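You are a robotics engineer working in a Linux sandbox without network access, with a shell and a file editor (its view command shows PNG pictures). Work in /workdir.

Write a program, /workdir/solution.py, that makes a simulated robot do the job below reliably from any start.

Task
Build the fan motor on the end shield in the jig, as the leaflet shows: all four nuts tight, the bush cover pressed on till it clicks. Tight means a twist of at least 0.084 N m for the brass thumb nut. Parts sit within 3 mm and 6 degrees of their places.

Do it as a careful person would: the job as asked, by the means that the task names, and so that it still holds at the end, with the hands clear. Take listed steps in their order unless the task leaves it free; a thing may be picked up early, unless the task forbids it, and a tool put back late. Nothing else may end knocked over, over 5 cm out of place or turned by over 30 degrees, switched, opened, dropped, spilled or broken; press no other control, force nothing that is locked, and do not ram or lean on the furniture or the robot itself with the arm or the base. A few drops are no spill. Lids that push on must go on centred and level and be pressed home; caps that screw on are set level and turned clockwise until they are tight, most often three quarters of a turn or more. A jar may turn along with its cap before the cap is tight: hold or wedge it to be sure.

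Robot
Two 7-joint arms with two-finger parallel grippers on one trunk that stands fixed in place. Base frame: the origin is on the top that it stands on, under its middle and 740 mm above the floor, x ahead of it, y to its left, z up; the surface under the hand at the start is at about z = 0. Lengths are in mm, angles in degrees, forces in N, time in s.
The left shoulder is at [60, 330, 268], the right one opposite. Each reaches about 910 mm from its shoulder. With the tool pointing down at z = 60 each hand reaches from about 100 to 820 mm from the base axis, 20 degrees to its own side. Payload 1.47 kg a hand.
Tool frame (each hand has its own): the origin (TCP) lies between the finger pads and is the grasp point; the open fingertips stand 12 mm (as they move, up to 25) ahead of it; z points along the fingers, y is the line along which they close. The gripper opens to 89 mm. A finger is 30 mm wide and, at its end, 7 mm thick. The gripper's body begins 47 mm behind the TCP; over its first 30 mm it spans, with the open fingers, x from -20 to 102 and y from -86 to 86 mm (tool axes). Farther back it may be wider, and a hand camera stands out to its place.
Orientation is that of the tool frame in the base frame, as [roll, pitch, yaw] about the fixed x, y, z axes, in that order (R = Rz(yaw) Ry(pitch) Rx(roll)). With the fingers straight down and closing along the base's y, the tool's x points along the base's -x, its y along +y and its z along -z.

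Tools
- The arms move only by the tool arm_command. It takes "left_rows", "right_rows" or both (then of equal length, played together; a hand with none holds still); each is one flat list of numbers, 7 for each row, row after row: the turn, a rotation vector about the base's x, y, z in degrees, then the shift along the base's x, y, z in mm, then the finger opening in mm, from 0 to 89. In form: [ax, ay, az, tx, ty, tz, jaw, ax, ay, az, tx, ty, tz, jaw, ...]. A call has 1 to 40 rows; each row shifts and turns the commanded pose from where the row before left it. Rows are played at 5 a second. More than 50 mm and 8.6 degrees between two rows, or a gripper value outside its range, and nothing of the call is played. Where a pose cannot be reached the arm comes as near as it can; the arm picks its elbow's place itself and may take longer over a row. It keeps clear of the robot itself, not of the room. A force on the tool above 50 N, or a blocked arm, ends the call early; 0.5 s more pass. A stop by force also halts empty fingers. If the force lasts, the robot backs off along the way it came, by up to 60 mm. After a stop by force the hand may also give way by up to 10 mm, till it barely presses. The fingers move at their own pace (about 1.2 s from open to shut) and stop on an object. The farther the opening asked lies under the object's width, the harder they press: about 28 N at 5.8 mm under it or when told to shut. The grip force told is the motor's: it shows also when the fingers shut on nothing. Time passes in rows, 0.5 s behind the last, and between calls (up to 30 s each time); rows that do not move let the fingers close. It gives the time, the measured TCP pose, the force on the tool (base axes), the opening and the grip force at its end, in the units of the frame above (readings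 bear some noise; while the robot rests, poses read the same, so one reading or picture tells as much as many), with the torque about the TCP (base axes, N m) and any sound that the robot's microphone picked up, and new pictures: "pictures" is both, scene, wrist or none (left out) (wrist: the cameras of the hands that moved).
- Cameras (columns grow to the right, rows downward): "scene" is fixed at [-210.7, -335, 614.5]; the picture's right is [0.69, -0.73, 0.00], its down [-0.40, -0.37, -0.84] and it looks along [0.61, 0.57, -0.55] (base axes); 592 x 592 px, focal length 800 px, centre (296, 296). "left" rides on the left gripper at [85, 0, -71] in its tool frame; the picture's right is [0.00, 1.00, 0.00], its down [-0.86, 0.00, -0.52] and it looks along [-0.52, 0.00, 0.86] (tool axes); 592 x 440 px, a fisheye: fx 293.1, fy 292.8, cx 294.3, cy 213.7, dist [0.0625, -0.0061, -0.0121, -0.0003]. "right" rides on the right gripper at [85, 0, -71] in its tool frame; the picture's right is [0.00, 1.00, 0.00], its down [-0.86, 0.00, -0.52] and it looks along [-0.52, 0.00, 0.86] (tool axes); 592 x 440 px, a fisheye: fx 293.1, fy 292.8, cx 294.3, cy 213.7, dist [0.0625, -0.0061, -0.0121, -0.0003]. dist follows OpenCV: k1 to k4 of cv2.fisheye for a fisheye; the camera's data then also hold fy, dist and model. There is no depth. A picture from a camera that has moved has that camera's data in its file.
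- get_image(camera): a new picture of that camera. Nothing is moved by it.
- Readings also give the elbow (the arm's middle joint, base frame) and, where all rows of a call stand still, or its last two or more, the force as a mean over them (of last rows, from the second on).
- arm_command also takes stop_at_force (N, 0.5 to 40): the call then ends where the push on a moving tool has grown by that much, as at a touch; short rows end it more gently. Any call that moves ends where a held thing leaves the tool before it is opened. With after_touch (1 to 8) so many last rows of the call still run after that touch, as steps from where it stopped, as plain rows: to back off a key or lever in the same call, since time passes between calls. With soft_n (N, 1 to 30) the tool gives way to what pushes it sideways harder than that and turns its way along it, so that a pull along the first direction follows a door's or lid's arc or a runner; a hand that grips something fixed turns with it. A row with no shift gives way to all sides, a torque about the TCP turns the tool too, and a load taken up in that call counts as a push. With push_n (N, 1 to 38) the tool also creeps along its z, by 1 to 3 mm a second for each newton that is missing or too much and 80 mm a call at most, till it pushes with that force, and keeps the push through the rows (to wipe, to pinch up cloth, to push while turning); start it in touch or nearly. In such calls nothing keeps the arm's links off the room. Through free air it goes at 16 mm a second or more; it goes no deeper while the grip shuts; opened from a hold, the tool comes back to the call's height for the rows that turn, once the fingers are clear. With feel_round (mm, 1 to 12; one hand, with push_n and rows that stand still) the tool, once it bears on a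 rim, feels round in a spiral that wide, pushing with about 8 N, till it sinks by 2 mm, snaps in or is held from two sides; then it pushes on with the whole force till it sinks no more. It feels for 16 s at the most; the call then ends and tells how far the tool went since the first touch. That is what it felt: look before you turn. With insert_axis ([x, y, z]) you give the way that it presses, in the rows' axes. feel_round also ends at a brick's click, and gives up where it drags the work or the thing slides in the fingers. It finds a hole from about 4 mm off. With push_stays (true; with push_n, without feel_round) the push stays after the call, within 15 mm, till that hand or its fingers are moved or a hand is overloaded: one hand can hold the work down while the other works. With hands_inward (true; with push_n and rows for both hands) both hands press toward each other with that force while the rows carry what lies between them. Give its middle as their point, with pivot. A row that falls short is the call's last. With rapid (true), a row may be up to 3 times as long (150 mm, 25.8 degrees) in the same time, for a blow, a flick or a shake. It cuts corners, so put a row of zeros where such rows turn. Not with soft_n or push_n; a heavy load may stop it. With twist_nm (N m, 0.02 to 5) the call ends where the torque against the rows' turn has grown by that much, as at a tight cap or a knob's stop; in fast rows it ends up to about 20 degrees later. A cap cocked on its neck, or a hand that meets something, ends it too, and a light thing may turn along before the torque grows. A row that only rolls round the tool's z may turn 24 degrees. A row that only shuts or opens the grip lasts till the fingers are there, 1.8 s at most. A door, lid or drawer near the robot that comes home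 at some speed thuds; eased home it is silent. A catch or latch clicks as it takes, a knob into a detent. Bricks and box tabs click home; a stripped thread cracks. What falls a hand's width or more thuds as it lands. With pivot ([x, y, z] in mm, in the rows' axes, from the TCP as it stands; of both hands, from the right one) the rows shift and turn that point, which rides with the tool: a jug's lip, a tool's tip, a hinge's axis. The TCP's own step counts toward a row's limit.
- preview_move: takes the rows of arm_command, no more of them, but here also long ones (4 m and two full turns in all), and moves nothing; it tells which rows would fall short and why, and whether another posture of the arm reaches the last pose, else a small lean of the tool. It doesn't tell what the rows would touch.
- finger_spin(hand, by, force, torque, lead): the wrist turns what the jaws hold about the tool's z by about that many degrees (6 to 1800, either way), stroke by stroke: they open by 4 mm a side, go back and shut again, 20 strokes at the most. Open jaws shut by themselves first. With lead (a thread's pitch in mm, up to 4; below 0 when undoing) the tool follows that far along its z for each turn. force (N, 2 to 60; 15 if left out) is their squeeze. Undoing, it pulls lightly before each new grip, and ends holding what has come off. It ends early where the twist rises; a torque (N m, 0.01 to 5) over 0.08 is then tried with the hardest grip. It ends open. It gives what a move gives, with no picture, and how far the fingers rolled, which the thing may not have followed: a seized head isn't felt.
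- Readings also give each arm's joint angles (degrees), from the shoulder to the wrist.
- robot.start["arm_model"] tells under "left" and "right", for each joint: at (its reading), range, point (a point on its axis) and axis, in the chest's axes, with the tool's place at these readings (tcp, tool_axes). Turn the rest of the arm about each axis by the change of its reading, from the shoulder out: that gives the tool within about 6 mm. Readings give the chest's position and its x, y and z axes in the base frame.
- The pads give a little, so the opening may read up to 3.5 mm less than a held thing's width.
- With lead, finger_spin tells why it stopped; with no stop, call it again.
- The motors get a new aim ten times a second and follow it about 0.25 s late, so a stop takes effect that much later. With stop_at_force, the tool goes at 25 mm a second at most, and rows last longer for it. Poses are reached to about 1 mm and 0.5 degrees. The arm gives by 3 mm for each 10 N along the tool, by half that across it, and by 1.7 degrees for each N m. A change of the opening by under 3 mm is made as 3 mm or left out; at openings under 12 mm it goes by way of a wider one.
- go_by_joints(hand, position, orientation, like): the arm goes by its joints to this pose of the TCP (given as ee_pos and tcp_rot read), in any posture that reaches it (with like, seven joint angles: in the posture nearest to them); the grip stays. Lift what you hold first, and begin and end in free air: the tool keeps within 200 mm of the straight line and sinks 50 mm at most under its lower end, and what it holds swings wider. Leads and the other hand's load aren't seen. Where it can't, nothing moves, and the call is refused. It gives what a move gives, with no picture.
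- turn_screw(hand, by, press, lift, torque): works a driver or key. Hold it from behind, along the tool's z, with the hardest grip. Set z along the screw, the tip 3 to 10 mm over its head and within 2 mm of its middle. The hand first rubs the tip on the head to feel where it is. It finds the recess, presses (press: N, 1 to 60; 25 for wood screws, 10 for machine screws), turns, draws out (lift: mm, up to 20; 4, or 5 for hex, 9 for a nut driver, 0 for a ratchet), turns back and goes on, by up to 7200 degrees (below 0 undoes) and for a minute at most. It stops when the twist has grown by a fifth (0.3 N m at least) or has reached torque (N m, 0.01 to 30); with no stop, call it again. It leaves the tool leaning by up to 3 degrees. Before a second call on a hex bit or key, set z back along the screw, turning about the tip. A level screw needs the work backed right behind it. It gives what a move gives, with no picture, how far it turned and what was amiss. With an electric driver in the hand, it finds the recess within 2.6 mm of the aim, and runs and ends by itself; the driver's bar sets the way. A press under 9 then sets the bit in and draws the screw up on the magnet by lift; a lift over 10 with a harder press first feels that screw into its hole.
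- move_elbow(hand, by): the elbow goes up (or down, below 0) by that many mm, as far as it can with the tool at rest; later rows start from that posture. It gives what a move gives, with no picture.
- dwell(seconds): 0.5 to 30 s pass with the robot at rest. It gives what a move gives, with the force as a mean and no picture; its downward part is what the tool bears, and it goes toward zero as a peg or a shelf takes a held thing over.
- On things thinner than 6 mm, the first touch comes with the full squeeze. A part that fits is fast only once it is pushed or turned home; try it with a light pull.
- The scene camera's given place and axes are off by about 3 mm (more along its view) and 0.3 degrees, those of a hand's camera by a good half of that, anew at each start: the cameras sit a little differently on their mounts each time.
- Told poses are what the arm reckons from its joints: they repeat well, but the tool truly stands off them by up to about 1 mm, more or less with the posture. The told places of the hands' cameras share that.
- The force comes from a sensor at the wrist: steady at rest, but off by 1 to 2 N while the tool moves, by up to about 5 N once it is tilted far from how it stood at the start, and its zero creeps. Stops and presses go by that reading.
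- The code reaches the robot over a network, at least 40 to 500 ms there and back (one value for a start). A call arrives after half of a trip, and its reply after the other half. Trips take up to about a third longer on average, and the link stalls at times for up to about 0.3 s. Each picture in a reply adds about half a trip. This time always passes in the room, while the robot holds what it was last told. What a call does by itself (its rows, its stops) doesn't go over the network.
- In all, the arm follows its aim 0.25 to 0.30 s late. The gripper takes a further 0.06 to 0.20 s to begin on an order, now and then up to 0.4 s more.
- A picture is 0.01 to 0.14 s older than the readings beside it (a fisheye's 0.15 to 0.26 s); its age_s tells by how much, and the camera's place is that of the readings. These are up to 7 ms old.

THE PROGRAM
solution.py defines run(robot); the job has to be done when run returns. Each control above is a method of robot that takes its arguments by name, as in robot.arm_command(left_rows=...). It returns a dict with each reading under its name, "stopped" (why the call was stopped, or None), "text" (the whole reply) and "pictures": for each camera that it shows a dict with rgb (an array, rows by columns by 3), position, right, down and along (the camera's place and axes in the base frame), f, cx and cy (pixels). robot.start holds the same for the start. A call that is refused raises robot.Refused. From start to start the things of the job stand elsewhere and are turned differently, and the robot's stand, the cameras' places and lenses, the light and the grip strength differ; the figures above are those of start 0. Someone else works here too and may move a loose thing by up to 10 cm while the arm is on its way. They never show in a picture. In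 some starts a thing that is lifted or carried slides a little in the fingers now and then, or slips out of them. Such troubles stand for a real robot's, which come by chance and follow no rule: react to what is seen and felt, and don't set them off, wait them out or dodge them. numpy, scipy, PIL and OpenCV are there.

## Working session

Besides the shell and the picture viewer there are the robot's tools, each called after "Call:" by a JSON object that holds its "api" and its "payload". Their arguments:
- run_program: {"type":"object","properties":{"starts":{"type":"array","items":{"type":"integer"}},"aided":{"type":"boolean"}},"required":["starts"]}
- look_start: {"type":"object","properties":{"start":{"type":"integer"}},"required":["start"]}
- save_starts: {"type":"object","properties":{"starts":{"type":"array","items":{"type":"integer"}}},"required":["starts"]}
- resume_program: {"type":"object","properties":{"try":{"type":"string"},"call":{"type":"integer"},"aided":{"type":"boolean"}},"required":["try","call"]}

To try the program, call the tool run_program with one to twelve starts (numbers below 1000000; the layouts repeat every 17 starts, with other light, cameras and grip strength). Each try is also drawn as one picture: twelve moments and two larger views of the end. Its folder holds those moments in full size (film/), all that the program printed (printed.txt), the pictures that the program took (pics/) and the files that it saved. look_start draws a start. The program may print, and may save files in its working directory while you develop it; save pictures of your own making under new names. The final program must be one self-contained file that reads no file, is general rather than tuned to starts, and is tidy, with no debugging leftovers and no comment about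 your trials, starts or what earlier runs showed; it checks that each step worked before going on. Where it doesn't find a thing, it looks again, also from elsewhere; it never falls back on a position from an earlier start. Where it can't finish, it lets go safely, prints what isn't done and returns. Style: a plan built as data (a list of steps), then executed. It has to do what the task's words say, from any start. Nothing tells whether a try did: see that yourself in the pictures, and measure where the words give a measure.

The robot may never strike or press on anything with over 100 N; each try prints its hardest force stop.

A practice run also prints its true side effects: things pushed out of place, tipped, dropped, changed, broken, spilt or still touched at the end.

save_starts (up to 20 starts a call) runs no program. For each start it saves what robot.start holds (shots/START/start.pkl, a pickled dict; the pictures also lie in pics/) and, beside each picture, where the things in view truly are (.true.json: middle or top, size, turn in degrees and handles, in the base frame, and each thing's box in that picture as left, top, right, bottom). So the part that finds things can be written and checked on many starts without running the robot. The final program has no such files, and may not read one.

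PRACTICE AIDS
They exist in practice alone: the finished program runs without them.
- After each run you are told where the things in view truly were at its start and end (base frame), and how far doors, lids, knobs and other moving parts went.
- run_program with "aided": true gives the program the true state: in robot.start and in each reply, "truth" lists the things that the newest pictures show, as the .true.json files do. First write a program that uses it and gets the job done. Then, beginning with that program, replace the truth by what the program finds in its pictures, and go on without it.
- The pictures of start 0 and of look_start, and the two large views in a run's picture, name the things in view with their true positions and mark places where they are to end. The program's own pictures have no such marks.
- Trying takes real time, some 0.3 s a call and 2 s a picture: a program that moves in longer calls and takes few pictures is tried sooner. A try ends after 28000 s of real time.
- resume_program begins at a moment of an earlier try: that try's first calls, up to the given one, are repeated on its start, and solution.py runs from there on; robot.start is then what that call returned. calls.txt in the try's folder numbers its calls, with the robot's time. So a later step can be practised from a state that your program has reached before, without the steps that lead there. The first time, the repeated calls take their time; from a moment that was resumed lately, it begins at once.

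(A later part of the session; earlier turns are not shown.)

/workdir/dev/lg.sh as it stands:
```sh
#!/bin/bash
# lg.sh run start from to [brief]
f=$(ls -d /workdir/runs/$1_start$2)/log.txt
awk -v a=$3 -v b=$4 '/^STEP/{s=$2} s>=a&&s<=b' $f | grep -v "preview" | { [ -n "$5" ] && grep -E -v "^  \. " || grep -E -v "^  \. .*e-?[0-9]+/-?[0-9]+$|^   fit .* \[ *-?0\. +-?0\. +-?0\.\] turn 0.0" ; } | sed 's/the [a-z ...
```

Call:
{"api": "run_program", "payload": {"starts": [0,2,6,15,4,9], "aided": true}}

```text
start 0: the program ran to its end; ended at 1961 s after 754 calls; force stops 0; side effects: none; picture: runs/015_start0/film.png
truly, at the start (base frame, mm): bronze bush middle [481.0, 313.0, 7.0], turned 42.0 degrees; felt oil ring middle [420.0, 539.0, 23.0], turned -90.0 degrees; bronze bush middle [218.0, 439.0, 7.0], turned -13.0 degrees; felt oil ring middle [420.0, 484.0, 23.0], turned -90.0 degrees; wound stator middle [295.0, 611.0, 21.0], turned -144.0 degrees; cage rotor middle [201.0, 354.0, 50.0], turned -20.0 degrees; blue spacer middle [472.0, 206.0, 6.0], turned 69.0 degrees; red fibre washer middle [420.0, 429.0, 22.0], turned -90.0 degrees; front end shield middle [356.0, 47.0, 13.0], turned 53.0 degrees; white shaft collar middle [365.0, 139.0, 8.0], turned 116.0 degrees; box capacitor middle [362.0, 429.0, 16.0], turned -116.0 degrees; brass thumb nut middle [435.0, -57.0, 7.0], turned 103.0 degrees; brass thumb nut middle [231.0, -35.0, 7.0], turned 96.0 degrees; brass thumb nut middle [286.0, 140.0, 7.0], turned 2.0 degrees; brass thumb nut middle [83.0, 137.0, 7.0], turned -33.0 degrees; black bush cover middle [174.0, 169.0, 8.0], turned -139.0 degrees
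truly, at the end (base frame, mm): wound stator middle [301.0, 264.0, 52.0], turned -180.0 degrees; cage rotor middle [301.0, 264.0, 76.0], turned -36.0 degrees; front end shield middle [301.0, 264.0, 76.0], turned 89.0 degrees; white shaft collar middle [301.0, 264.0, 109.0], turned 146.0 degrees; box capacitor middle [346.0, 264.0, 40.0], turned 90.0 degrees; brass thumb nut middle [277.0, 287.0, 92.0], turned 73.0 degrees; brass thumb nut middle [277.0, 241.0, 92.0], turned 104.0 degrees; brass thumb nut middle [323.0, 287.0, 92.0], turned -70.0 degrees; brass thumb nut middle [323.0, 241.0, 92.0], turned -15.0 degrees; black bush cover middle [301.0, 264.0, 92.0], turned -124.0 degrees; parts bin middle [580.0, -480.0, 63.0], turned -88.0 degrees; rear end shield middle [314.0, 264.0, 58.0], turned -90.0 degrees

start 2: the program ran to its end; ended at 1962 s after 756 calls; force stops 0; side effects: none; picture: runs/015_start2/film.png
truly, at the start (base frame, mm): bronze bush middle [322.0, 382.0, 7.0], turned -69.0 degrees; felt oil ring middle [420.0, 339.0, 23.0], turned -90.0 degrees; bronze bush middle [491.0, 391.0, 7.0], turned 141.0 degrees; felt oil ring middle [420.0, 284.0, 23.0], turned -90.0 degrees; wound stator middle [436.0, 69.0, 21.0], turned -165.0 degrees; cage rotor middle [339.0, 226.0, 15.0], turned -179.0 degrees; blue spacer middle [517.0, 350.0, 6.0], turned -153.0 degrees; red fibre washer middle [420.0, 229.0, 22.0], turned -90.0 degrees; front end shield middle [107.0, 8.0, 13.0], turned 52.0 degrees; white shaft collar middle [238.0, -68.0, 8.0], turned 18.0 degrees; box capacitor middle [124.0, -205.0, 16.0], turned 14.0 degrees; brass thumb nut middle [342.0, -97.0, 7.0], turned -132.0 degrees; brass thumb nut middle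 [279.0, -152.0, 7.0], turned -180.0 degrees; brass thumb nut middle [474.0, -109.0, 7.0], turned 55.0 degrees; brass thumb nut middle [400.0, -132.0, 7.0], turned 98.0 degrees; black bush cover middle [290.0, -235.0, 8.0], turned 8.0 degrees
truly, at the end (base frame, mm): wound stator middle [300.0, 64.0, 52.0], turned -90.0 degrees; cage rotor middle [300.0, 64.0, 76.0], turned 86.0 degrees; front end shield middle [299.0, 64.0, 76.0], turned 0.0 degrees; white shaft collar middle [299.0, 64.0, 109.0], turned -6.0 degrees; box capacitor middle [346.0, 64.0, 40.0], turned 90.0 degrees; brass thumb nut middle [277.0, 87.0, 92.0], turned -31.0 degrees; brass thumb nut middle [323.0, 87.0, 92.0], turned 90.0 degrees; brass thumb nut middle [277.0, 41.0, 92.0], turned -1.0 degrees; brass thumb nut middle [323.0, 41.0, 92.0], turned -34.0 degrees; black bush cover middle [299.0, 64.0, 92.0], turned 85.0 degrees

start 6: the program ran to its end; ended at 1176 s after 593 calls; force stops 0; side effects: none; picture: runs/015_start6/film.png
truly, at the start (base frame, mm): bronze bush middle [246.0, 181.0, 7.0], turned 135.0 degrees; felt oil ring middle [320.0, 339.0, 23.0], turned -90.0 degrees; bronze bush middle [-37.0, 288.0, 7.0], turned -179.0 degrees; felt oil ring middle [320.0, 284.0, 23.0], turned -90.0 degrees; wound stator middle [287.0, 442.0, 21.0], turned -37.0 degrees; cage rotor middle [-4.0, 102.0, 50.0], turned 7.0 degrees; blue spacer middle [203.0, 186.0, 6.0], turned -71.0 degrees; red fibre washer middle [320.0, 229.0, 22.0], turned -90.0 degrees; front end shield middle [129.0, -58.0, 13.0], turned -83.0 degrees; white shaft collar middle [333.0, -43.0, 8.0], turned 19.0 degrees; box capacitor middle [58.0, 89.0, 16.0], turned 138.0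 degrees; brass thumb nut middle [165.0, -322.0, 7.0], turned 144.0 degrees; brass thumb nut middle [287.0, -161.0, 7.0], turned 94.0 degrees; brass thumb nut middle [150.0, 189.0, 7.0], turned 145.0 degrees; brass thumb nut middle [245.0, -139.0, 7.0], turned -129.0 degrees; black bush cover middle [398.0, -236.0, 8.0], turned -165.0 degrees
truly, at the end (base frame, mm): felt oil ring middle [320.0, 339.0, 23.0], turned -90.0 degrees; bronze bush middle [-37.0, 288.0, 7.0], turned -179.0 degrees; wound stator middle [200.0, 65.0, 52.0], turned -90.0 degrees; cage rotor middle [200.0, 64.0, 76.0], turned -5.0 degrees; front end shield middle [200.0, 64.0, 76.0], turned -180.0 degrees; white shaft collar middle [333.0, -43.0, 8.0], turned 19.0 degrees; box capacitor middle [246.0, 64.0, 40.0], turned 90.0 degrees; brass thumb nut middle [165.0, -322.0, 7.0], turned 144.0 degrees; brass thumb nut middle [177.0, 41.0, 92.0], turned -21.0 degrees; brass thumb nut middle [87.0, 149.0, 7.0], turned 86.0 degrees; brass thumb nut middle [223.0, 87.0, 92.0], turned 0.0 degrees; black bush cover middle [398.0, -236.0, 8.0], turned -165.0 degrees; rear end shield middle [214.0, 64.0, 58.0], turned -90.0 degrees; fan motor leaflet middle [501.0, 158.0, 133.0], turned -90.0 degrees
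Trying again: the right arm has no clear way.
Trying again: the right arm has no clear way.
Trying again: the right arm has no clear way.
Trying again: the right arm has no clear way.
Trying again: the right arm has no clear way.
Trying again: the right arm has no clear way.
Trying again: the right arm has no clear way.
Stopped: the right arm has no clear way. Not fitted: nut, nut, bush, felt ring, cover, collar.

start 15: the program ran to its end; ended at 83 s after 48 calls; force stops 0; side effects: none; picture: runs/015_start15/film.png
truly, at the start (base frame, mm): bronze bush middle [427.0, 383.0, 7.0], turned 66.0 degrees; felt oil ring middle [370.0, 589.0, 23.0], turned -90.0 degrees; bronze bush middle [157.0, 246.0, 7.0], turned -152.0 degrees; felt oil ring middle [370.0, 534.0, 23.0], turned -90.0 degrees; wound stator middle [28.0, 498.0, 21.0], turned 166.0 degrees; cage rotor middle [106.0, 502.0, 50.0], turned -50.0 degrees; blue spacer middle [403.0, 338.0, 6.0], turned -21.0 degrees; red fibre washer middle [370.0, 479.0, 22.0], turned -90.0 degrees; front end shield middle [181.0, -26.0, 13.0], turned -74.0 degrees; white shaft collar middle [327.0, 135.0, 8.0], turned 162.0 degrees; box capacitor middle [383.0, 77.0, 16.0], turned 141.0 degrees; brass thumb nut middle [162.0, 153.0, 7.0], turned 173.0 degrees; brass thumb nut middle [422.0, 2.0, 7.0], turned -46.0 degrees; brass thumb nut middle [221.0, 440.0, 7.0], turned -19.0 degrees; brass thumb nut middle [288.0, -29.0, 7.0], turned 63.0 degrees; black bush cover middle [270.0, 165.0, 8.0], turned 66.0 degrees
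truly, at the end (base frame, mm): bronze bush middle [427.0, 383.0, 7.0], turned 66.0 degrees; felt oil ring middle [370.0, 589.0, 23.0], turned -90.0 degrees; bronze bush middle [157.0, 246.0, 7.0], turned -152.0 degrees; felt oil ring middle [370.0, 534.0, 23.0], turned -90.0 degrees; wound stator middle [28.0, 498.0, 21.0], turned 166.0 degrees; cage rotor middle [106.0, 502.0, 50.0], turned -50.0 degrees; blue spacer middle [403.0, 338.0, 6.0], turned -21.0 degrees; red fibre washer middle [370.0, 479.0, 22.0], turned -90.0 degrees; front end shield middle [181.0, -26.0, 13.0], turned -74.0 degrees; white shaft collar middle [327.0, 135.0, 8.0], turned 162.0 degrees; box capacitor middle [383.0, 77.0, 16.0], turned 141.0 degrees; brass thumb nut middle [162.0, 153.0, 7.0], turned 173.0 degrees; brass thumb nut middle [422.0, 2.0, 7.0], turned -46.0 degrees; brass thumb nut middle [221.0, 440.0, 7.0], turned -19.0 degrees; brass thumb nut middle [288.0, -29.0, 7.0], turned 63.0 degrees; black bush cover middle [270.0, 165.0, 8.0], turned 66.0 degrees
Stopped: the right arm has no clear way. Not fitted: capacitor, bush, felt ring, stator, rotor, spacer, washer, front shield, nut, nut, nut, nut, bush, felt ring, cover, collar.

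start 4: the program ran to its end; ended at 69 s after 33 calls; force stops 0; side effects: none; picture: runs/015_start4/film.png
truly, at the start (base frame, mm): bronze bush middle [273.0, -5.0, 7.0], turned -133.0 degrees; felt oil ring middle [607.0, 297.0, 23.0], turned -135.0 degrees; bronze bush middle [209.0, 166.0, 7.0], turned -156.0 degrees; felt oil ring middle [568.0, 258.0, 23.0], turned -135.0 degrees; wound stator middle [506.0, 472.0, 21.0], turned 52.0 degrees; cage rotor middle [420.0, 327.0, 16.0], turned 135.0 degrees; blue spacer middle [459.0, 154.0, 6.0], turned -65.0 degrees; red fibre washer middle [530.0, 219.0, 22.0], turned -135.0 degrees; front end shield middle [62.0, 179.0, 13.0], turned 89.0 degrees; white shaft collar middle [242.0, -52.0, 8.0], turned -75.0 degrees; box capacitor middle [198.0, 76.0, 16.0], turned -178.0 degrees; brass thumb nut middle [476.0, 252.0, 7.0], turned -118.0 degrees; brass thumb nut middle [234.0, 227.0, 7.0], turned -22.0 degrees; brass thumb nut middle [372.0, 299.0, 7.0], turned -13.0 degrees; brass thumb nut middle [168.0, -112.0, 7.0], turned -21.0 degrees; black bush cover middle [416.0, 116.0, 8.0], turned -31.0 degrees
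truly, at the end (base frame, mm): bronze bush middle [273.0, -5.0, 7.0], turned -133.0 degrees; felt oil ring middle [607.0, 297.0, 23.0], turned -135.0 degrees; bronze bush middle [209.0, 166.0, 7.0], turned -156.0 degrees; felt oil ring middle [568.0, 258.0, 23.0], turned -135.0 degrees; cage rotor middle [420.0, 327.0, 16.0], turned 135.0 degrees; blue spacer middle [459.0, 154.0, 6.0], turned -65.0 degrees; red fibre washer middle [530.0, 219.0, 22.0], turned -135.0 degrees; front end shield middle [62.0, 179.0, 13.0], turned 89.0 degrees; white shaft collar middle [242.0, -52.0, 8.0], turned -75.0 degrees; box capacitor middle [198.0, 76.0, 16.0], turned -178.0 degrees; brass thumb nut middle [476.0, 252.0, 7.0], turned -118.0 degrees; brass thumb nut middle [234.0, 227.0, 7.0], turned -22.0 degrees; brass thumb nut middle [372.0, 299.0, 7.0], turned -13.0 degrees; brass thumb nut middle [168.0, -112.0, 7.0], turned -21.0 degrees; black bush cover middle [416.0, 116.0, 8.0], turned -31.0 degrees; fan motor leaflet middle [487.0, -43.0, 133.0], turned -141.0 degrees
Stopped: the right hand has no room. Not fitted: capacitor, bush, felt ring, stator, rotor, spacer, washer, front shield, nut, nut, nut, nut, bush, felt ring, cover, collar.

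start 9: the program ran to its end; ended at 2258 s after 913 calls; force stops 0; side effects: none; picture: runs/015_start9/film.png
truly, at the start (base frame, mm): bronze bush middle [202.0, 56.0, 7.0], turned 166.0 degrees; felt oil ring middle [420.0, 339.0, 23.0], turned -90.0 degrees; bronze bush middle [355.0, 173.0, 7.0], turned -159.0 degrees; felt oil ring middle [421.0, 284.0, 23.0], turned -71.0 degrees; wound stator middle [134.0, 167.0, 21.0], turned 43.0 degrees; cage rotor middle [404.0, 268.0, 15.0], turned 53.0 degrees; blue spacer middle [459.0, 311.0, 6.0], turned 149.0 degrees; red fibre washer middle [420.0, 229.0, 22.0], turned -90.0 degrees; front end shield middle [213.0, -58.0, 13.0], turned -96.0 degrees; white shaft collar middle [455.0, -303.0, 8.0], turned 147.0 degrees; box capacitor middle [439.0, 61.0, 16.0], turned 21.0 degrees; brass thumb nut middle [345.0, -131.0, 7.0], turned -3.0 degrees; brass thumb nut middle [457.0, -45.0, 7.0], turned 23.0 degrees; brass thumb nut middle [411.0, 107.0, 7.0], turned 11.0 degrees; brass thumb nut middle [398.0, -151.0, 7.0], turned -12.0 degrees; black bush cover middle [386.0, -246.0, 8.0], turned -145.0 degrees
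truly, at the end (base frame, mm): bronze bush middle [300.0, 65.0, 91.0], turned -165.0 degrees; felt oil ring middle [420.0, 339.0, 23.0], turned -90.0 degrees; felt oil ring middle [300.0, 65.0, 92.0], turned -165.0 degrees; wound stator middle [301.0, 64.0, 52.0], turned -90.0 degrees; cage rotor middle [300.0, 65.0, 76.0], turned -43.0 degrees; front end shield middle [300.0, 65.0, 76.0], turned -90.0 degrees; white shaft collar middle [300.0, 65.0, 109.0], turned -123.0 degrees; box capacitor middle [347.0, 64.0, 40.0], turned 90.0 degrees; brass thumb nut middle [323.0, 87.0, 92.0], turned -115.0 degrees; brass thumb nut middle [277.0, 41.0, 92.0], turned -124.0 degrees; brass thumb nut middle [277.0, 87.0, 92.0], turned -110.0 degrees; brass thumb nut middle [323.0, 41.0, 92.0], turned -115.0 degrees; black bush cover middle [300.0, 65.0, 92.0], turned -71.0 degrees
Trying again: the spacer does not go down into its seat.
Trying again: the nut is not in the fingers.
```

```bash
cd /workdir; for s in 15 4; do tail -12 runs/015_start$s/log.txt | cut -c1-250; echo; done; grep -h "CAL\|   fit 16" runs/015_start*/log.txt | grep -A0 -B3 CAL | cut -c1-70 | paste - - - - | cut -c1-230
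```

```text
  . 38 74s r 2r j88 picture=wrist [223.8 227.3 174.3] F [-0.1  0.2  0.2] w 88.7 0.1 e31/-50
  . 39 preview r ['right hand would fall short: row 12 (row 12: the arm would meet the other arm; short by 0.0 mm and 8.0 degrees; no clear posture reaches the last pose from here; it does with the tool turned by [4.0, 14.0, 0.0] degrees about the b'
  . 40 preview r ['right hand would fall short: row 22, 23, 24, 25 (row 22: the arm would meet the other arm; short by 6.0 mm and 0.0 degrees; no clear posture reaches the last pose from here; it does with the tool turned by [4.0, 14.0, 0.0] degrees'
  . 41 preview r ['right hand would fall short: row 12 (row 12: the arm would meet the other arm; short by 0.0 mm and 8.0 degrees; no clear posture reaches the last pose from here; it does with the tool turned by [4.0, 14.0, 0.0] degrees about the b'
  . 42 preview r ['right hand would fall short: row 22, 23, 24, 25 (row 22: the arm would meet the other arm; short by 6.0 mm and 0.0 degrees; no clear posture reaches the last pose from here; it does with the tool turned by [4.0, 14.0, 0.0] degrees'
  . 43 preview r ['right hand would fall short: row 39, 40 (row 39: the arm would meet the other arm; short by 25.0 mm and 0.0 degrees; no clear posture reaches the last pose from here; it does with the tool turned by [4.0, 14.0, 0.0] degrees about '
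  . 44 preview r ['right hand would fall short: row 38, 39, 40 (row 38: the arm would meet the other arm; short by 5.0 mm and 0.0 degrees; no clear posture reaches the last pose from here; it does with the tool turned by [4.0, 14.0, 0.0] degrees abo'
  . 45 preview r ['right hand would fall short: row 34, 35, 36 (row 34: the arm would meet the other arm; short by 11.0 mm and 0.0 degrees; no clear posture reaches the last pose from here; it does with the tool turned by [4.0, 14.0, 0.0] degrees ab'
  . 46 preview r ['right hand would fall short: row 38, 39, 40 (row 38: the arm would meet the other arm; short by 20.0 mm and 0.0 degrees; no clear posture reaches the last pose from here; it does with the tool turned by [4.0, 14.0, 0.0] degrees ab'
 TROUBLE survey the right arm has no clear way
  . 48 82s r 19r j88 [ 312.3 -397.2  340.3] F [0.2 0.1 0.1] w 88.7 0.0 e-10/-55
END t 82 real 80

  . 26 57s l 2r j88 picture=wrist [325.2 189.1 175.5] F [0.  0.2 0. ] w 88.8 0.0 e34/-105
  . 27 58s l move_elbow by=200 [325.1 189.3 175.2] F [-0.2  0.   0. ] w 88.8 0.1 e14/-38 left hand out of reach, approached as far as the arm can: row 1
  . 29 62s l 12r j88 [325.7 188.7 175.7] F [-0.1  0.   0. ] w 88.8 0.1 e30/-93
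  . 30 63s l 2r j88 picture=wrist [325.6 188.7 175.6] F [-0.2  0.1  0. ] w 88.8 0.1 e30/-92
   fit 16 share 0.79 [ 2.1 -0.6  0.5] turn 0.4
   fit 16 share 0.78 [-0.3 -0.6  0.7] turn 0.2
   fit 16 share 0.76 [ 0.1 -2.9  0.5] turn 0.2
CAL left [1.6 0.3 0.6]
 TROUBLE survey the right hand has no room
  . 31 65s l move_elbow by=200 [325.2 188.7 175.4] F [-0.1  0.1 -0.1] w 88.8 0.0 e25/-74 left hand out of reach, approached as far as the arm can: row 1
  . 33 69s l 12r j88 [189.3 555.8 339.7] F [-0.1  0.1 -0.1] w 88.8 0.0 e-22/128
END t 69 real 64

   fit 16 share 0.75 [-1.5  0.8  0.7] turn 0.0	   fit 16 share 0.77 [0.4 0.2 0.8] turn 0.1	   fit 16 share 0.76 [0.8 1.7 0.7] turn 0.1	CAL left [-0.8 -0.9  0.7]
   fit 16 share 0.76 [4.  1.7 0.2] turn 0.2	   fit 16 share 0.78 [0.5 3.8 0.4] turn 0.1	   fit 16 share 0.84 [-2.4  0.6 -0. ] turn 0.2	CAL right [-2.6  1.6  0.2]
--	   fit 16 share 0.70 [ 2.  -1.  -0.8] turn 0.2	   fit 16 share 0.76 [-1.4 -0.2 -0.4] turn 0.1	   fit 16 share 0.69 [-2.3 -3.8 -0.5] turn 0.2
CAL left [ 1.5  2.  -0.6]	   fit 16 share 0.73 [-2.9 -0.9 -1.9] turn 0.1	   fit 16 share 0.76 [-0.3  0.9 -1.3] turn 0.2	   fit 16 share 0.79 [-2.2  3.5 -1.5] turn 0.0
CAL left [-1.7  1.4 -1.6]	   fit 16 share 0.77 [-1.9  2.4  0.7] turn 0.0	   fit 16 share 0.78 [-4.1  3.4  0.6] turn 0.0	   fit 16 share 0.75 [-4.8  0.7  0.2] turn 0.1
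CAL right [-0.9  1.5  0.5]	--	   fit 16 share 0.79 [ 2.1 -0.6  0.5] turn 0.4	   fit 16 share 0.78 [-0.3 -0.6  0.7] turn 0.2
   fit 16 share 0.76 [ 0.1 -2.9  0.5] turn 0.2	CAL left [1.6 0.3 0.6]	   fit 16 share 0.74 [-4.7  1.6 -0.8] turn 0.1	   fit 16 share 0.79 [-0.8  0.5 -0.6] turn 0.1
   fit 16 share 0.75 [ 0.9  4.7 -0.3] turn 0.0	CAL left [-3.1 -0.  -0.6]	   fit 16 share 0.77 [-4.5  6.  -3.4] turn 0.2	   fit 16 share 0.78 [-4.6  1.3 -3.5] turn 0.3
   fit 16 share 0.74 [ 0.2  1.7 -3.4] turn 0.3	CAL right [ 3.   1.3 -3.4]	--	   fit 16 share 0.75 [-0.9 -0.6 -3.3] turn 0.2
   fit 16 share 0.76 [-0.8  1.1 -3. ] turn 0.2	   fit 16 share 0.76 [-2.5  1.2 -2.9] turn 0.2	CAL left [-0.   1.2 -3.1]	   fit 16 share 0.79 [-0.7 -0.7 -3.8] turn 0.1
   fit 16 share 0.81 [-2.5 -0.6 -3.7] turn 0.1	   fit 16 share 0.79 [-2.2 -1.9 -3.5] turn 0.0	CAL right [-0.2  1.  -3.7]	
```

```bash
cd /workdir; grep -v preview runs/015_start9/log.txt | awk '/^STEP/{s=$2} s==2' | cut -c1-200; grep -h OPEN_END runs/015_start*/log.txt | cut -c11- | sort | tr '\n' ';'
```

```text
STEP 2 felt ring call 110 t 234 real 319
  . 113 237s l 1r j39 [302.6  64.2 140. ] F [-0.1  0.  -0.3] w 38.9 0.0 e13/-17
  . 115 241s l 16r j39 [420.5 340.1  81.3] F [0. 0. 0.] w 38.9 0.0 e-1/0
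  . 116 243s l 2r j39 picture=wrist [420.6 339.7  81.6] F [-0.1 -0.3 -0.3] w 38.9 0.0 e-1/0
 INSPECT felt ring@[421.1 339.2  22.9] ax[0.0, 0.0, 1.0] yaw0 -> felt ring@[419.5 339.   22.9] ax[0.0, 0.0, 1.0] yaw0 score 0.81 TRUE [420.0, 339.0, 23.0] yaw -90.0 tilt 0 z [20.0, 26.0]
  . 120 245s l 4r j39 [420.6 339.   81.1] F [-0.1  0.   0. ] w 38.9 0.0 e-3/1
  . 121 247s l 2r j39 picture=wrist [420.4 338.9  80.7] F [0.1 0.  0.1] w 38.9 0.0 e-3/1
 INSPECT felt ring@[419.5 339.   22.9] ax[0.0, 0.0, 1.0] yaw0 -> felt ring@[419.6 339.   22.9] ax[0.0, 0.0, 1.0] yaw0 score 0.88 TRUE [420.0, 339.0, 23.0] yaw -90.0 tilt 0 z [20.0, 26.0]
 TAKE l use felt ring@[419.6 339.   22.9] ax[0.0, 0.0, 1.0] yaw0 [  1. 360.  44.  -1.  -0.] > [-48. 358.  53. -42.   0.]
  . 125 249s l 1r j39 [418.9 338.7  80.4] F [-0.1 -0.3 -0.1] w 38.9 0.0 e-3/1
  . 126 252s l 10r j39 stop_at=5 [419.5 339.   45.1] F [-0.3 -0.2  0.1] w 38.9 0.0 e-3/-0
  . 127 253s l 1r j26 [419.5 339.2  45.4] F [-0.3  0.2  0.6] w 23.9 13.4 e-3/-0
  . 128 254s l 5r j26 [419.7 338.7  50.3] F [ 0.  -0.1 -0.5] w 25.3 0.0 e-3/-0 stopped in row 1 (left hand): the held thing left the tool; the commanded pose is now the measured one
  . 129 256s l 4r j26 [418.8 338.8  81.3] F [-0.6 -0.4 -0.2] w 25.3 0.1 e-2/2
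  . 131 259s l 12r j26 [300.3  88.3 139.6] F [-0.2 -0.2 -0.4] w 25.3 0.0 e14/-22
  . 132 261s l 2r j26 picture=wrist [300.6  88.5 139.6] F [-0.1  0.  -0.3] w 25.3 0.0 e14/-22
   fit felt ring share 0.10 [ 0.1 -0.  -0. ] turn 0.0
   fit felt ring share 0.17 [ 0.1 -2.2 -3.7] turn 5.3
 LOAD shift [ 0.  -0.1  0. ] lean 0.0 felt ring@[300.7  88.4 117.1] ax[0.0, -0.01, 1.0] yaw-180 TRUE [421.0, 284.0, 23.0] yaw -71.0 tilt 0 z [20.0, 26.0]
   fit 20 share 0.69 [0.1 0.3 0. ] turn 0.2
  . 133 262s l 1r j26 [299.7  64.8 139.5] F [ 0.2  0.  -0.3] w 25.3 0.1 e16/-20
  . 134 266s l 15r j26 stop_at=4 [300.   64.5  67.7] F [ 0.  -0.2  0.2] w 25.3 0.1 e17/-5
  . 135 267s l 1r j26 [299.9  64.7  68. ] F [-0.7 -0.1 -0.2] w 25.3 0.1 e17/-6
  . 136 270s l 12r j26 stop_at=4 [300.4  65.6  50.7] F [ 0.1 -0.1  0.1] w 25.3 0.0 e17/-1
 INSERTED height -3.7 off [ 0.5  0.9 -3.7]
  . 137 271s l 1r j26 [300.4  65.6  50.9] F [ 0.   0.  -0.2] w 25.3 0.0 e17/-1
  . 138 272s l 1r j33 [300.4  65.6  50.9] F [ 0.1  0.  -0.2] w 33.1 0.0 e17/-1
  . 139 274s l 3r j33 [300.1  65.   69.1] F [ 0.2 -0.1  0. ] w 33.1 0.1 e17/-6
  . 140 275s l 1r j19 [300.   65.2  68.9] F [ 0.1 -0.3 -0.2] w 19.1 0.0 e17/-6
  . 141 278s l 11r j19 stop_at=4 [299.9  65.   57.5] F [ 0.1 -0.1  0.1] w 19.1 0.0 e17/-3
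  . 142 281s l 11r j19 [300.   65.9 140. ] F [ 0.  -0.1 -0.2] w 19.1 0.1 e16/-20
  . 143 282s l 2r j19 picture=wrist [300.   65.8 139.7] F [-0.2  0.  -0.2] w 19.1 0.0 e16/-21
 AFTER felt ring [300.   64.7  29. ] TRUE [421.0, 284.0, 23.0] yaw -71.0 tilt 0 z [20.0, 26.0]
False true False depth 0.01 0.02;False true False depth 0.02 0.02;False true False depth 0.03 0.02;False true False depth 0.03 0.04;False true False depth 0.03 0.07;False true False depth 0.04 0.01;False true False depth 0.05 0.08;False true False depth 0.05 0.08;False true False depth 0.05 0.09;False true False depth 0.06 0.05;False true False depth 0.06 0.06;False true False depth 0.08 0.05;False true False depth 0.09 0.10;False true False depth 0.11 0.05;True true False depth 0.63 0.81;True true False depth 0.84 0.68;True true True depth 0.54 0.79;True true True depth 0.64 0.83;True true True depth 0.93 0.41;True true True depth 0.95 0.68;True true True depth 1.05 0.65;True true True depth 1.15 0.60;
```

```bash
cd /workdir; for s in 0 2 6 9; do grep -v preview runs/015_start$s/log.txt | awk '/^STEP/{s=$2} s==2||s==13' | grep -E "j26 |j19 stop|INSERTED|fit felt|AFTER" | grep -E -v "picture|^  \. .* [0-9]+r j26 \[.* 1[0-9][0-9]\.[0-9 ]\] F" | sed 's/stopped in row 1 ([a-z]* hand): //; s/; the comm.*//' | cut -c1-135; echo; done | head -70
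```

```text
  . 128 271s l 1r j26 [419.5 484.9  45.3] F [0.2 0.4 0.2] w 24.8 2.5 e-5/-2
  . 129 273s l 5r j26 [419.3 484.7  80.9] F [ 0.3  0.3 -0.5] w 24.8 3.1 e-5/0
   fit felt ring share 0.55 [-0.2  0.   0. ] turn 0.0
   fit felt ring share 0.55 [-2.2 -0.3 -2.3] turn 1.6
  . 134 284s l 15r j26 stop_at=4 [300.  263.7  68. ] F [ 0.3  0.3 -0.1] w 24.8 2.9 e28/-62
  . 135 287s l 12r j26 stop_at=4 [299.5 264.2  53.7] F [ 0.1  0.3 -0.2] w 24.8 3.1 e29/-55 stopped in row 12 (left hand): the held thin
  . 136 289s l 3r j26 stop_at=4 [300.6 264.1  52.9] F [ 0.1  0.3 -0.4] w 24.8 2.7 e29/-55 TOUCH
 INSERTED height -1.4 off [ 0.7  0.3 -1.4]
  . 137 290s l 1r j26 [300.5 264.1  52.9] F [ 0.1  0.4 -0.4] w 24.8 2.6 e29/-55
  . 141 298s l 11r j19 stop_at=4 [300.3 263.8  60.1] F [-0.2  0.5  0.3] w 18.9 0.1 e29/-58 TOUCH
 AFTER felt ring [299.8 263.8  29. ] TRUE [301.0, 264.0, 32.0] yaw -31.0 tilt 0 z [29.0, 35.0]
  . 673 1815s l 1r j26 [419.  539.6  43.6] F [0.6 0.8 0. ] w 26.0 0.5 e-36/-37
  . 674 1817s l 5r j26 [419.8 540.1  81.8] F [ 0.5  0.9 -0.3] w 26.0 0.5 e-38/-16
   fit felt ring share 0.53 [-0.2  0.1 -0.3] turn 0.0
   fit felt ring share 0.57 [-0.5 -0.1 -0.6] turn 1.1
  . 679 1827s l 9r j26 stop_at=4 [299.2 263.1 126. ] F [ 0.8  1.  -0.3] w 26.0 0.8 e2/-5
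  . 683 1834s l 11r j26 stop_at=4 [299.8 263.3 110.8] F [0.6 0.9 0. ] w 26.0 0.1 e2/-5
 INSERTED height -2.1 off [ 0.1 -0.  -2.1]
  . 688 1842s l 11r j19 stop_at=4 [299.5 263.5 120.1] F [0.5 1.1 0.5] w 18.9 0.1 e2/-5 TOUCH
 AFTER felt ring [299.7 263.5  89. ] TRUE [301.0, 263.0, 92.0] yaw -45.0 tilt 0 z [89.0, 95.0]

  . 198 384s l 1r j26 [419.1 284.2  44.5] F [0.4 0.2 0. ] w 28.0 0.9 e2/1 the held thing left the tool
  . 199 386s l 5r j26 [419.4 283.9  81.1] F [ 0.4  0.7 -0.1] w 25.9 1.2 e2/-1
   fit felt ring share 0.56 [-0.5 -0.2 -0.6] turn 0.0
   fit felt ring share 0.52 [-0.2  0.2 -0.8] turn 2.6
  . 204 396s l 15r j26 stop_at=4 [301.5  64.5  67. ] F [0.5 0.4 0.1] w 25.9 1.7 e16/-4
  . 205 397s l 1r j26 [301.5  64.5  67.4] F [0.6 0.4 0.1] w 25.9 1.2 e16/-5
  . 206 398s l 1r j26 [301.   65.3  67.5] F [0.7 0.2 0.1] w 25.9 0.9 e16/-6
  . 207 400s l 1r j26 [301.   65.3  67.5] F [0.8 0.3 0.2] w 25.9 1.0 e16/-5
  . 208 403s l 11r j26 stop_at=4 [300.9  64.9  51.7] F [-0.2  0.5  2.5] w 25.9 1.6 e16/-0
 INSERTED height -2.4 off [ 0.1  0.  -2.4]
  . 209 404s l 1r j26 [300.9  64.9  51.6] F [ 0.2 -0.1  2.7] w 25.9 1.2 e16/-0
  . 213 412s l 11r j19 stop_at=4 [301.   64.6  60.1] F [0.4 0.5 1.5] w 19.2 0.3 e16/-3 TOUCH
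 AFTER felt ring [300.4  64.4  29. ] TRUE [300.0, 64.0, 32.0] yaw -178.0 tilt 0 z [29.0, 35.0]
  . 675 1818s l 1r j26 [418.4 339.1  44.5] F [ 0.4 -0.5  0.5] w 25.9 0.7 e19/1
  . 676 1819s l 5r j26 [419.8 338.6  81.1] F [ 0.4 -0.8  0.4] w 25.9 1.1 e18/-9
   fit felt ring share 0.51 [-0.3  0.2 -0.2] turn 0.0
   fit felt ring share 0.65 [-0.2  0.5 -0.1] turn 2.6
  . 681 1828s l 9r j26 stop_at=4 [300.5  65.  126.2] F [ 0.5 -0.5  0.4] w 25.9 0.6 e38/-49
  . 682 1832s l 11r j26 stop_at=4 [300.2  64.9 111.3] F [-0.2 -0.6  0.7] w 25.9 0.4 e38/-43
 INSERTED height -2.4 off [-0.1 -0.1 -2.4]
  . 687 1841s l 11r j19 stop_at=4 [300.9  64.6 120.2] F [ 0.2 -0.8  1. ] w 18.9 0.5 e38/-46 TOUCH
 AFTER felt ring [300.1  64.   89. ] TRUE [299.0, 63.0, 92.0] yaw -165.0 tilt 0 z [89.0, 95.0]

  . 124 270s l 1r j26 [318.8 284.1  44.1] F [-0.3  0.1  0.5] w 26.0 0.6 e23/-33
  . 125 272s l 5r j26 [319.  283.7  81. ] F [-0.4  0.1  0.2] w 26.0 1.6 e20/-44
   fit felt ring share 0.47 [-0.2  0.2 -0.2] turn 0.0
   fit felt ring share 0.54 [-0.2  0.3  0.1] turn 2.5
  . 130 283s l 15r j26 stop_at=4 [198.8  65.4  66.8] F [-0.4 -0.1  0.5] w 26.0 2.2 e38/-53
  . 131 284s l 1r j26 [199.6  63.6  66.7] F [-0.4  0.1  0.5] w 26.0 2.3 e38/-53
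  . 132 285s l 1r j26 [199.4  64.5  65.7] F [-0.4  0.1  0.4] w 26.0 1.3 e38/-53
  . 133 288s l 11r j26 stop_at=4 [199.2  64.4  51.9] F [-0.4 -0.2  0.4] w 26.0 1.3 e39/-44 TOUCH
 INSERTED height -1.4 off [-0.3  0.1 -1.4]
  . 134 289s l 1r j26 [199.3  64.2  52.1] F [-0.4 -0.1  0.5] w 25.5 0.1 e39/-44
  . 138 296s l 11r j19 stop_at=4 [199.5  64.4  60.4] F [-0.7  0.4  1.7] w 18.7 0.1 e38/-49 TOUCH
 AFTER felt ring [199.3  63.8  29. ] TRUE [199.0, 65.0, 32.0] yaw -165.0 tilt 0 z [29.0, 35.0]

  . 127 253s l 1r j26 [419.5 339.2  45.4] F [-0.3  0.2  0.6] w 23.9 13.4 e-3/-0
  . 128 254s l 5r j26 [419.7 338.7  50.3] F [ 0.  -0.1 -0.5] w 25.3 0.0 e-3/-0 the held thing left the tool
  . 129 256s l 4r j26 [418.8 338.8  81.3] F [-0.6 -0.4 -0.2] w 25.3 0.1 e-2/2
   fit felt ring share 0.10 [ 0.1 -0.  -0. ] turn 0.0
   fit felt ring share 0.17 [ 0.1 -2.2 -3.7] turn 5.3
  . 134 266s l 15r j26 stop_at=4 [300.   64.5  67.7] F [ 0.  -0.2  0.2] w 25.3 0.1 e17/-5
  . 135 267s l 1r j26 [299.9  64.7  68. ] F [-0.7 -0.1 -0.2] w 25.3 0.1 e17/-6
  . 136 270s l 12r j26 stop_at=4 [300.4  65.6  50.7] F [ 0.1 -0.1  0.1] w 25.3 0.0 e17/-1
 INSERTED height -3.7 off [ 0.5  0.9 -3.7]
  . 137 271s l 1r j26 [300.4  65.6  50.9] F [ 0.   0.  -0.2] w 25.3 0.0 e17/-1
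  . 141 278s l 11r j19 stop_at=4 [299.9  65.   57.5] F [ 0.1 -0.1  0.1] w 19.1 0.0 e17/-3
 AFTER felt ring [300.   64.7  29. ] TRUE [421.0, 284.0, 23.0] yaw -71.0 tilt 0 z [20.0, 26.0]
  . 827 2103s l 1r j26 [419.8 283.6  43.7] F [-0.6 -0.1 -0.2] w 26.5 1.3 e26/4
```

```bash
cd /workdir; for s in 0 2 6 9; do echo "start $s: $(grep INSERTED runs/015_start$s/log.txt | awk '{printf "%s ", $3}')"; done; grep -n -m3 TROUBLE runs/015_start6/log.txt; awk '/^STEP/{s=$2} s==10' runs/015_start6/log.txt | grep -v "^  \. .*e-\?[0-9]*/-\?[0-9]*$" | cut -c1-210 | head -24
```

```text
start 0: 0.2 -1.8 -1.4 0.6 0.5 1.8 -0.5 -0.4 2.5 2.6 3.9 4.1 -2.5 -2.1 1.3 -0.5 
start 2: 2.0 -2.3 -2.4 0.2 -0.2 2.0 -1.5 -0.2 4.5 2.8 2.0 3.9 -1.9 -2.4 0.9 -0.5 
start 6: 0.2 -1.2 -1.4 -0.1 -1.6 1.7 -2.6 0.2 1.8 3.2 
start 9: -0.2 -0.5 -3.7 1.8 -0.3 2.9 -1.3 -0.0 3.9 3.4 4.3 5.2 -0.5 -4.0 1.3 -0.6 
475: TROUBLE fit the right arm has no clear way
493: TROUBLE fit the right arm has no clear way
511: TROUBLE fit the right arm has no clear way
STEP 10 nut call 400 t 1063 real 1764
  . 401 preview r ['right hand would fall short: row 12, 13, 14, 15, 16, 17, 18, 19, 20, 21, 22, 23, 24 (row 12: the arm would meet the other arm; short by 9.0 mm and 6.0 degrees; no clear posture reaches the l
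  . 402 preview r ['right hand would fall short: row 11, 12, 13, 14, 15, 16, 17, 18, 19, 20, 21, 22, 23, 24 (row 11: the arm would meet the other arm; short by 19.0 mm and 12.0 degrees; no clear posture reaches
  . 403 preview r ['right hand would fall short: row 11, 12 (row 11: the arm would meet the other arm; short by 7.0 mm and 1.0 degrees; no clear posture reaches the last pose from here; it does with the tool tu
 INSPECT nut@[149.8 189.6   6.3] ax[0.81, -0.58, 0.0] yaw-35 -> nut@[149.  190.3   6.3] ax[0.83, -0.55, 0.0] yaw-34 score 0.64 TRUE [150.0, 189.0, 7.0] yaw 145.0 tilt 90 z [0.0, 13.0]
  . 411 preview r ['right hand would fall short: row 23 (row 23: the arm would meet the other arm; short by 4.0 mm and 0.0 degrees; another posture of the arm reaches the last pose)']
  . 413 preview r ['right hand would fall short: row 7, 8, 9, 10, 11, 12, 13, 14, 15, 16, 17, 18, 19, 20, 21, 22, 23, 24, 25, 26, 27, 28, 29, 30, 31, 32, 33, 34, 35, 36, 37, 38, 39, 40 (row 7: the arm would mee
  . 415 preview r ['right hand would fall short: row 23, 24, 26, 27, 28, 29, 30, 31, 32 (row 23: the arm would meet the other arm; short by 4.0 mm and 0.0 degrees; no clear posture reaches the last pose from he
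  . 417 preview r ['right hand would fall short: row 7, 8, 9, 10, 11, 12, 13, 14, 15, 16, 17, 18, 19, 20, 21, 22, 23, 24, 25, 26, 27, 28, 29, 30, 31, 32, 33, 34, 35, 36, 37, 38, 39, 40 (row 7: the arm would mee
  . 419 preview r ['right hand would fall short: row 7, 8, 9, 10, 11, 12, 13, 14, 15, 16, 17, 18, 19, 20, 21, 22, 23, 24, 25, 26, 27, 28, 29, 30, 31, 32, 33, 34, 35, 36, 37, 38, 39, 40 (row 7: the arm would mee
  . 421 preview r ['right hand would fall short: row 23, 24, 26, 27, 28, 29, 30, 31, 32 (row 23: the arm would meet the other arm; short by 4.0 mm and 0.0 degrees; no clear posture reaches the last pose from he
  . 423 preview r ['right hand would fall short: row 7, 8, 9, 10, 11, 12, 13, 14, 15, 16, 17, 18, 19, 20, 21, 22, 23, 24, 25, 26, 27, 28, 29, 30, 31, 32, 33, 34, 35, 36, 37, 38, 39, 40 (row 7: the arm would mee
  . 425 preview r ['right hand would fall short: row 7, 8, 9, 10, 11, 12, 13, 14, 15, 16, 17, 18, 19, 20, 21, 22, 23, 24, 25, 26, 27, 28, 29, 30, 31, 32, 33, 34, 35, 36, 37, 38, 39, 40 (row 7: the arm would mee
  . 426 preview r ['right hand would fall short: row 6, 7, 8, 9, 10, 11, 12 (row 6: the arm would meet the other arm; short by 1.0 mm and 8.0 degrees; no clear posture reaches the last pose from here; it does w
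  . 427 preview r ['right hand would fall short: row 6, 7, 8, 9, 10, 11, 12 (row 6: the arm would meet the other arm; short by 1.0 mm and 6.0 degrees; no clear posture reaches the last pose from here; it does w
  . 429 preview r ['right hand would fall short: row 26, 27, 28, 29, 30, 31, 32, 33, 34, 35, 36, 37, 38, 39, 40 (row 26: the arm would meet the other arm; short by 4.0 mm and 21.0 degrees; no clear posture reac
  . 431 preview r ['right hand would fall short: row 28, 29, 30, 31, 32 (row 28: the arm would meet the other arm; short by 6.0 mm and 0.0 degrees; another posture of the arm reaches the last pose)']
  . 433 preview r ['right hand would fall short: row 26, 27, 28, 29, 30, 31, 32, 33, 34, 35, 36, 37, 38, 39, 40 (row 26: the arm would meet the other arm; short by 2.0 mm and 5.0 degrees; no clear posture reach
  . 435 preview r ['right hand would fall short: row 28, 29, 30, 31, 32, 33, 34, 35, 36, 37, 38, 39, 40 (row 28: the arm would meet the other arm; short by 8.0 mm and 8.0 degrees; no clear posture reaches the l
  . 437 preview r ['right hand would fall short: row 26, 27, 28, 29, 30, 31, 32, 33, 34, 35, 36, 37, 38, 39, 40 (row 26: the arm would meet the other arm; short by 3.0 mm and 10.0 degrees; no clear posture reac
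 TAKE r SHIFT nut@[149.  190.3   6.3] ax[0.83, -0.55, 0.0] yaw-34 [  81.  531.   29. -115.  -10.] > [ 88. 480.  29. -92. -10.]
   fit nut share 0.81 [-0.1  0.1 -0. ] turn 0.0
   fit nut share 0.87 [0.1 0.1 0.2] turn 1.7
 LOAD shift [-0.1 -0.1  0. ] lean -100.0 nut@[ 86.5 149.2  36.1] ax[-1.0, 0.06, -0.0] yaw-4 TRUE [88.0, 149.0, 36.0] yaw 89.0 tilt 90 z [29.0, 44.0]
```

```bash
cd /workdir; W=170 dev/lg.sh 015 9 5 5 | grep -v "stop_at=5" | head -32; grep -B7 -A8 "not in the fingers" runs/015_start9/log.txt | cut -c1-200
```

```text
STEP 5 spacer call 248 t 503 real 623
 INSPECT spacer@[459.5 311.9   5.9] up yaw-0 -> spacer@[458.7 310.7   5.9] up yaw0 score 0.84 TRUE [459.0, 311.0, 6.0] yaw 149.0 tilt 0 z [0.0, 12.0]
 TAKE l use spacer@[458.7 310.7   5.9] up yaw0 [ -3. 399.  32.   3.   0.] > [-48. 358.  97. -42.   0.]
   fit spacer share 0.43 [-0.1 -0.   0. ] turn 0.0
   fit spacer share 0.67 [-0.1  1.5 -1.4] turn 2.8
 LOAD shift [-1.5  0.1  1.4] lean 2.8 spacer@[299.8  82.8 149.6] ax[-0.0, -0.05, 1.0] yaw180 TRUE [300.0, 81.0, 151.0] yaw 59.0 tilt 0 z [145.0, 157.0]
   fit 29 share 0.58 [-0.3  0.4  0. ] turn 0.0
   fit 1 share 0.61 [-0.6 -1.6  0. ] turn 0.0
  . 270 532s l 40r j0 stop_at=4 [300.3  61.9 157.8] F [-0.1 -0.2  0.1] w 14.7 27.6 e11/-17 TOUCH
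  . 271 550s l 3r j0 push_n=8 feel_ro=2.5 [298.8  60.3 157.4] F [ 0.8 -0.1  7.7] w 14.7 27.6 e11/-18 : [-2.3, -0.2, -0.6]
  . 272 552s l 39r j0 stop_at=4 [297.8  62.5 151.1] F [ 0.  -0.7  0. ] w 14.7 27.3 e11/-17 TOUCH
  . 273 569s l 3r j0 push_n=8 feel_ro=3.5 [298.3  62.9 150.2] F [ 0.1 -1.7  7.9] w 14.7 28.2 e11/-17 : [-0.1, 1.7, -0.8]
  . 274 571s l 33r j0 stop_at=4 [299.8  62.2 150.3] F [-0.1 -0.3  0.5] w 14.7 27.8 e11/-17 TOUCH
  . 275 588s l 3r j0 push_n=8 feel_ro=4 [301.   60.6 148.6] F [-0.4 -0.4  7.2] w 14.7 27.7 e11/-17 : [0.0, -0.2, -1.7]
  . 276 590s l 32r j0 stop_at=4 [300.7  60.8 148.3] F [-0.4 -0.1  0.4] w 14.7 28.1 e12/-17 TOUCH
 TROUBLE fit the spacer does not go down into its seat
   fit spacer share 0.29 [ 0.2 -0.5 -0.4] turn 0.0
   fit spacer share 0.46 [ 0.3 -0.5  0.3] turn 11.9
 LOAD shift [ 0.6  0.1 -0.3] lean 14.7 spacer@[293.4 -43.9  36.1] ax[0.11, -0.17, 0.98] yaw-148 TRUE [293.0, -43.0, 40.0] yaw 70.0 tilt 60 z [28.0, 52.0]
  . 283 601s l 12r j0 stop_at=2 [294.6 -44.1  32.5] F [-0.3 -0.2  0.3] w 14.7 28.2 e19/26 TOUCH
STEP 5 spacer call 285 t 604 real 786
 INSPECT spacer@[294.4 -44.4   6. ] up yaw-148 -> spacer@[294.6 -49.5   7.3] ax[-0.57, 0.82, 0.0] yaw125 score 0.65 TRUE [295.0, -50.0, 8.0] yaw 34.0 tilt 90 z [-2.0, 17.
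 TAKE l use spacer@[294.6 -49.5   7.3] ax[-0.57, 0.82, 0.0] yaw125 [-58. 457.  27.   3.  -0.] > [-51. 520.  26.  91.  68.]
   fit spacer share 0.64 [ 0.1 -0.3 -0.2] turn 0.0
   fit spacer share 0.79 [ 0.3 -0.1 -1.1] turn 2.8
 LOAD shift [-0.9  0.3  0.6] lean 87.2 spacer@[395.7 -67.9  37.8] ax[0.25, 0.21, 0.95] yaw40 TRUE [396.0, -68.0, 39.0] yaw -157.0 tilt 22 z [30.0, 48.0]
  . 305 633s l 11r j0 stop_at=2 [385.2 -75.4  25.2] F [-0.3 -0.3  0.6] w 14.5 28.7 e-15/-37 TOUCH
 INSPECT spacer@[395.5 -67.    6. ] up yaw40 -> spacer@[392.9 -68.8   6. ] up yaw40 score 0.93 TRUE [394.0, -68.0, 6.0] yaw -156.0 tilt 0 z [0.0, 12.0]
 TAKE r use spacer@[392.9 -68.8   6. ] up yaw40 [ 38. 423.  32.   2.  -0.] > [ 59. 462.  97.  31.   0.]
   fit spacer share 0.58 [-0.1 -0.3  0.3] turn 0.0
   fit spacer share 0.58 [-0.1 -0.5  0.2] turn 0.7
 LOAD shift [-0.3 -0.1 -0.3] lean 0.0 spacer@[300.   46.2 151.8] up yaw-0 TRUE [300.0, 48.0, 152.0] yaw -106.0 tilt 1 z [146.0, 158.0]
  . 616 1455s r 1r j25 [ 429.1 -180.    72. ] F [ 0.5  0.5 -0.9] w 24.8 0.1 e8/-2
  . 617 1458s r 11r j25 stop_at=5 [ 428.9 -179.8   32.6] F [ 0.1  0.4 -0.3] w 24.8 0.1 e8/-6
  . 618 1460s r 1r j25 [ 428.9 -179.6   31.1] F [ 0.2  0.4 -0.1] w 24.8 0.0 e8/-6
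  . 619 1461s r 1r j25 [ 428.7 -179.8   32.3] F [ 0.2  0.3 -0.4] w 24.8 0.1 e8/-6
  . 620 1462s r 1r j0 [ 428.7 -180.1   32.4] F [ 0.2  0.  -0.3] w 12.9 27.9 e8/-6
  . 621 1464s r 5r j0 [ 428.2 -180.6   72.6] F [ 0.1  0.5 -0.4] w 12.9 28.4 e8/-2
  . 623 1466s r 8r j0 [370.  -35.  128.7] F [ 0.5  0.4 -0.7] w 0.0 22.9 e19/-1 stopped in row 5 (right hand): the held thing left the tool; the commanded pose is now the measured one
 TROUBLE fit the nut is not in the fingers
STEP 10 nut call 623 t 1466 real 2056
  . 625 1472s r 18r j0 [ 191.6 -554.8  340.1] F [ 0.1  0.4 -0.4] w 0.0 23.1 e-17/-90
  . 629 1477s l 14r j25 [410.6 108.5  68.6] F [-0.4 -0.2  0.1] w 24.8 0.1 e46/30
  . 630 1479s l 2r j25 picture=wrist [410.4 107.4  68.7] F [-0.7 -0.5  0.1] w 24.8 0.0 e46/31
 INSPECT nut@[410.9 107.2   6.3] ax[-0.98, -0.19, 0.0] yaw-169 -> nut@[410.8 107.    6.3] ax[-0.98, -0.19, 0.0] yaw-169 score 0.85 TRUE [411.0, 107.0, 7.0] yaw 11.0 tilt 90 z [0.0, 13.0]
 TAKE l SHIFT nut@[410.8 107.    6.3] ax[-0.98, -0.19, 0.0] yaw-169 [-32. 416.  27.  43.  -0.] > [-41. 480.  27. -91.   0.]
  . 634 1483s l 1r j25 [410.7 107.3  67.2] F [-0.8  0.1  0. ] w 24.8 0.0 e45/32
  . 635 1486s l 11r j25 stop_at=5 [411.  106.9  26.3] F [-1.  -0.2  0.1] w 24.8 0.1 e42/60
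```

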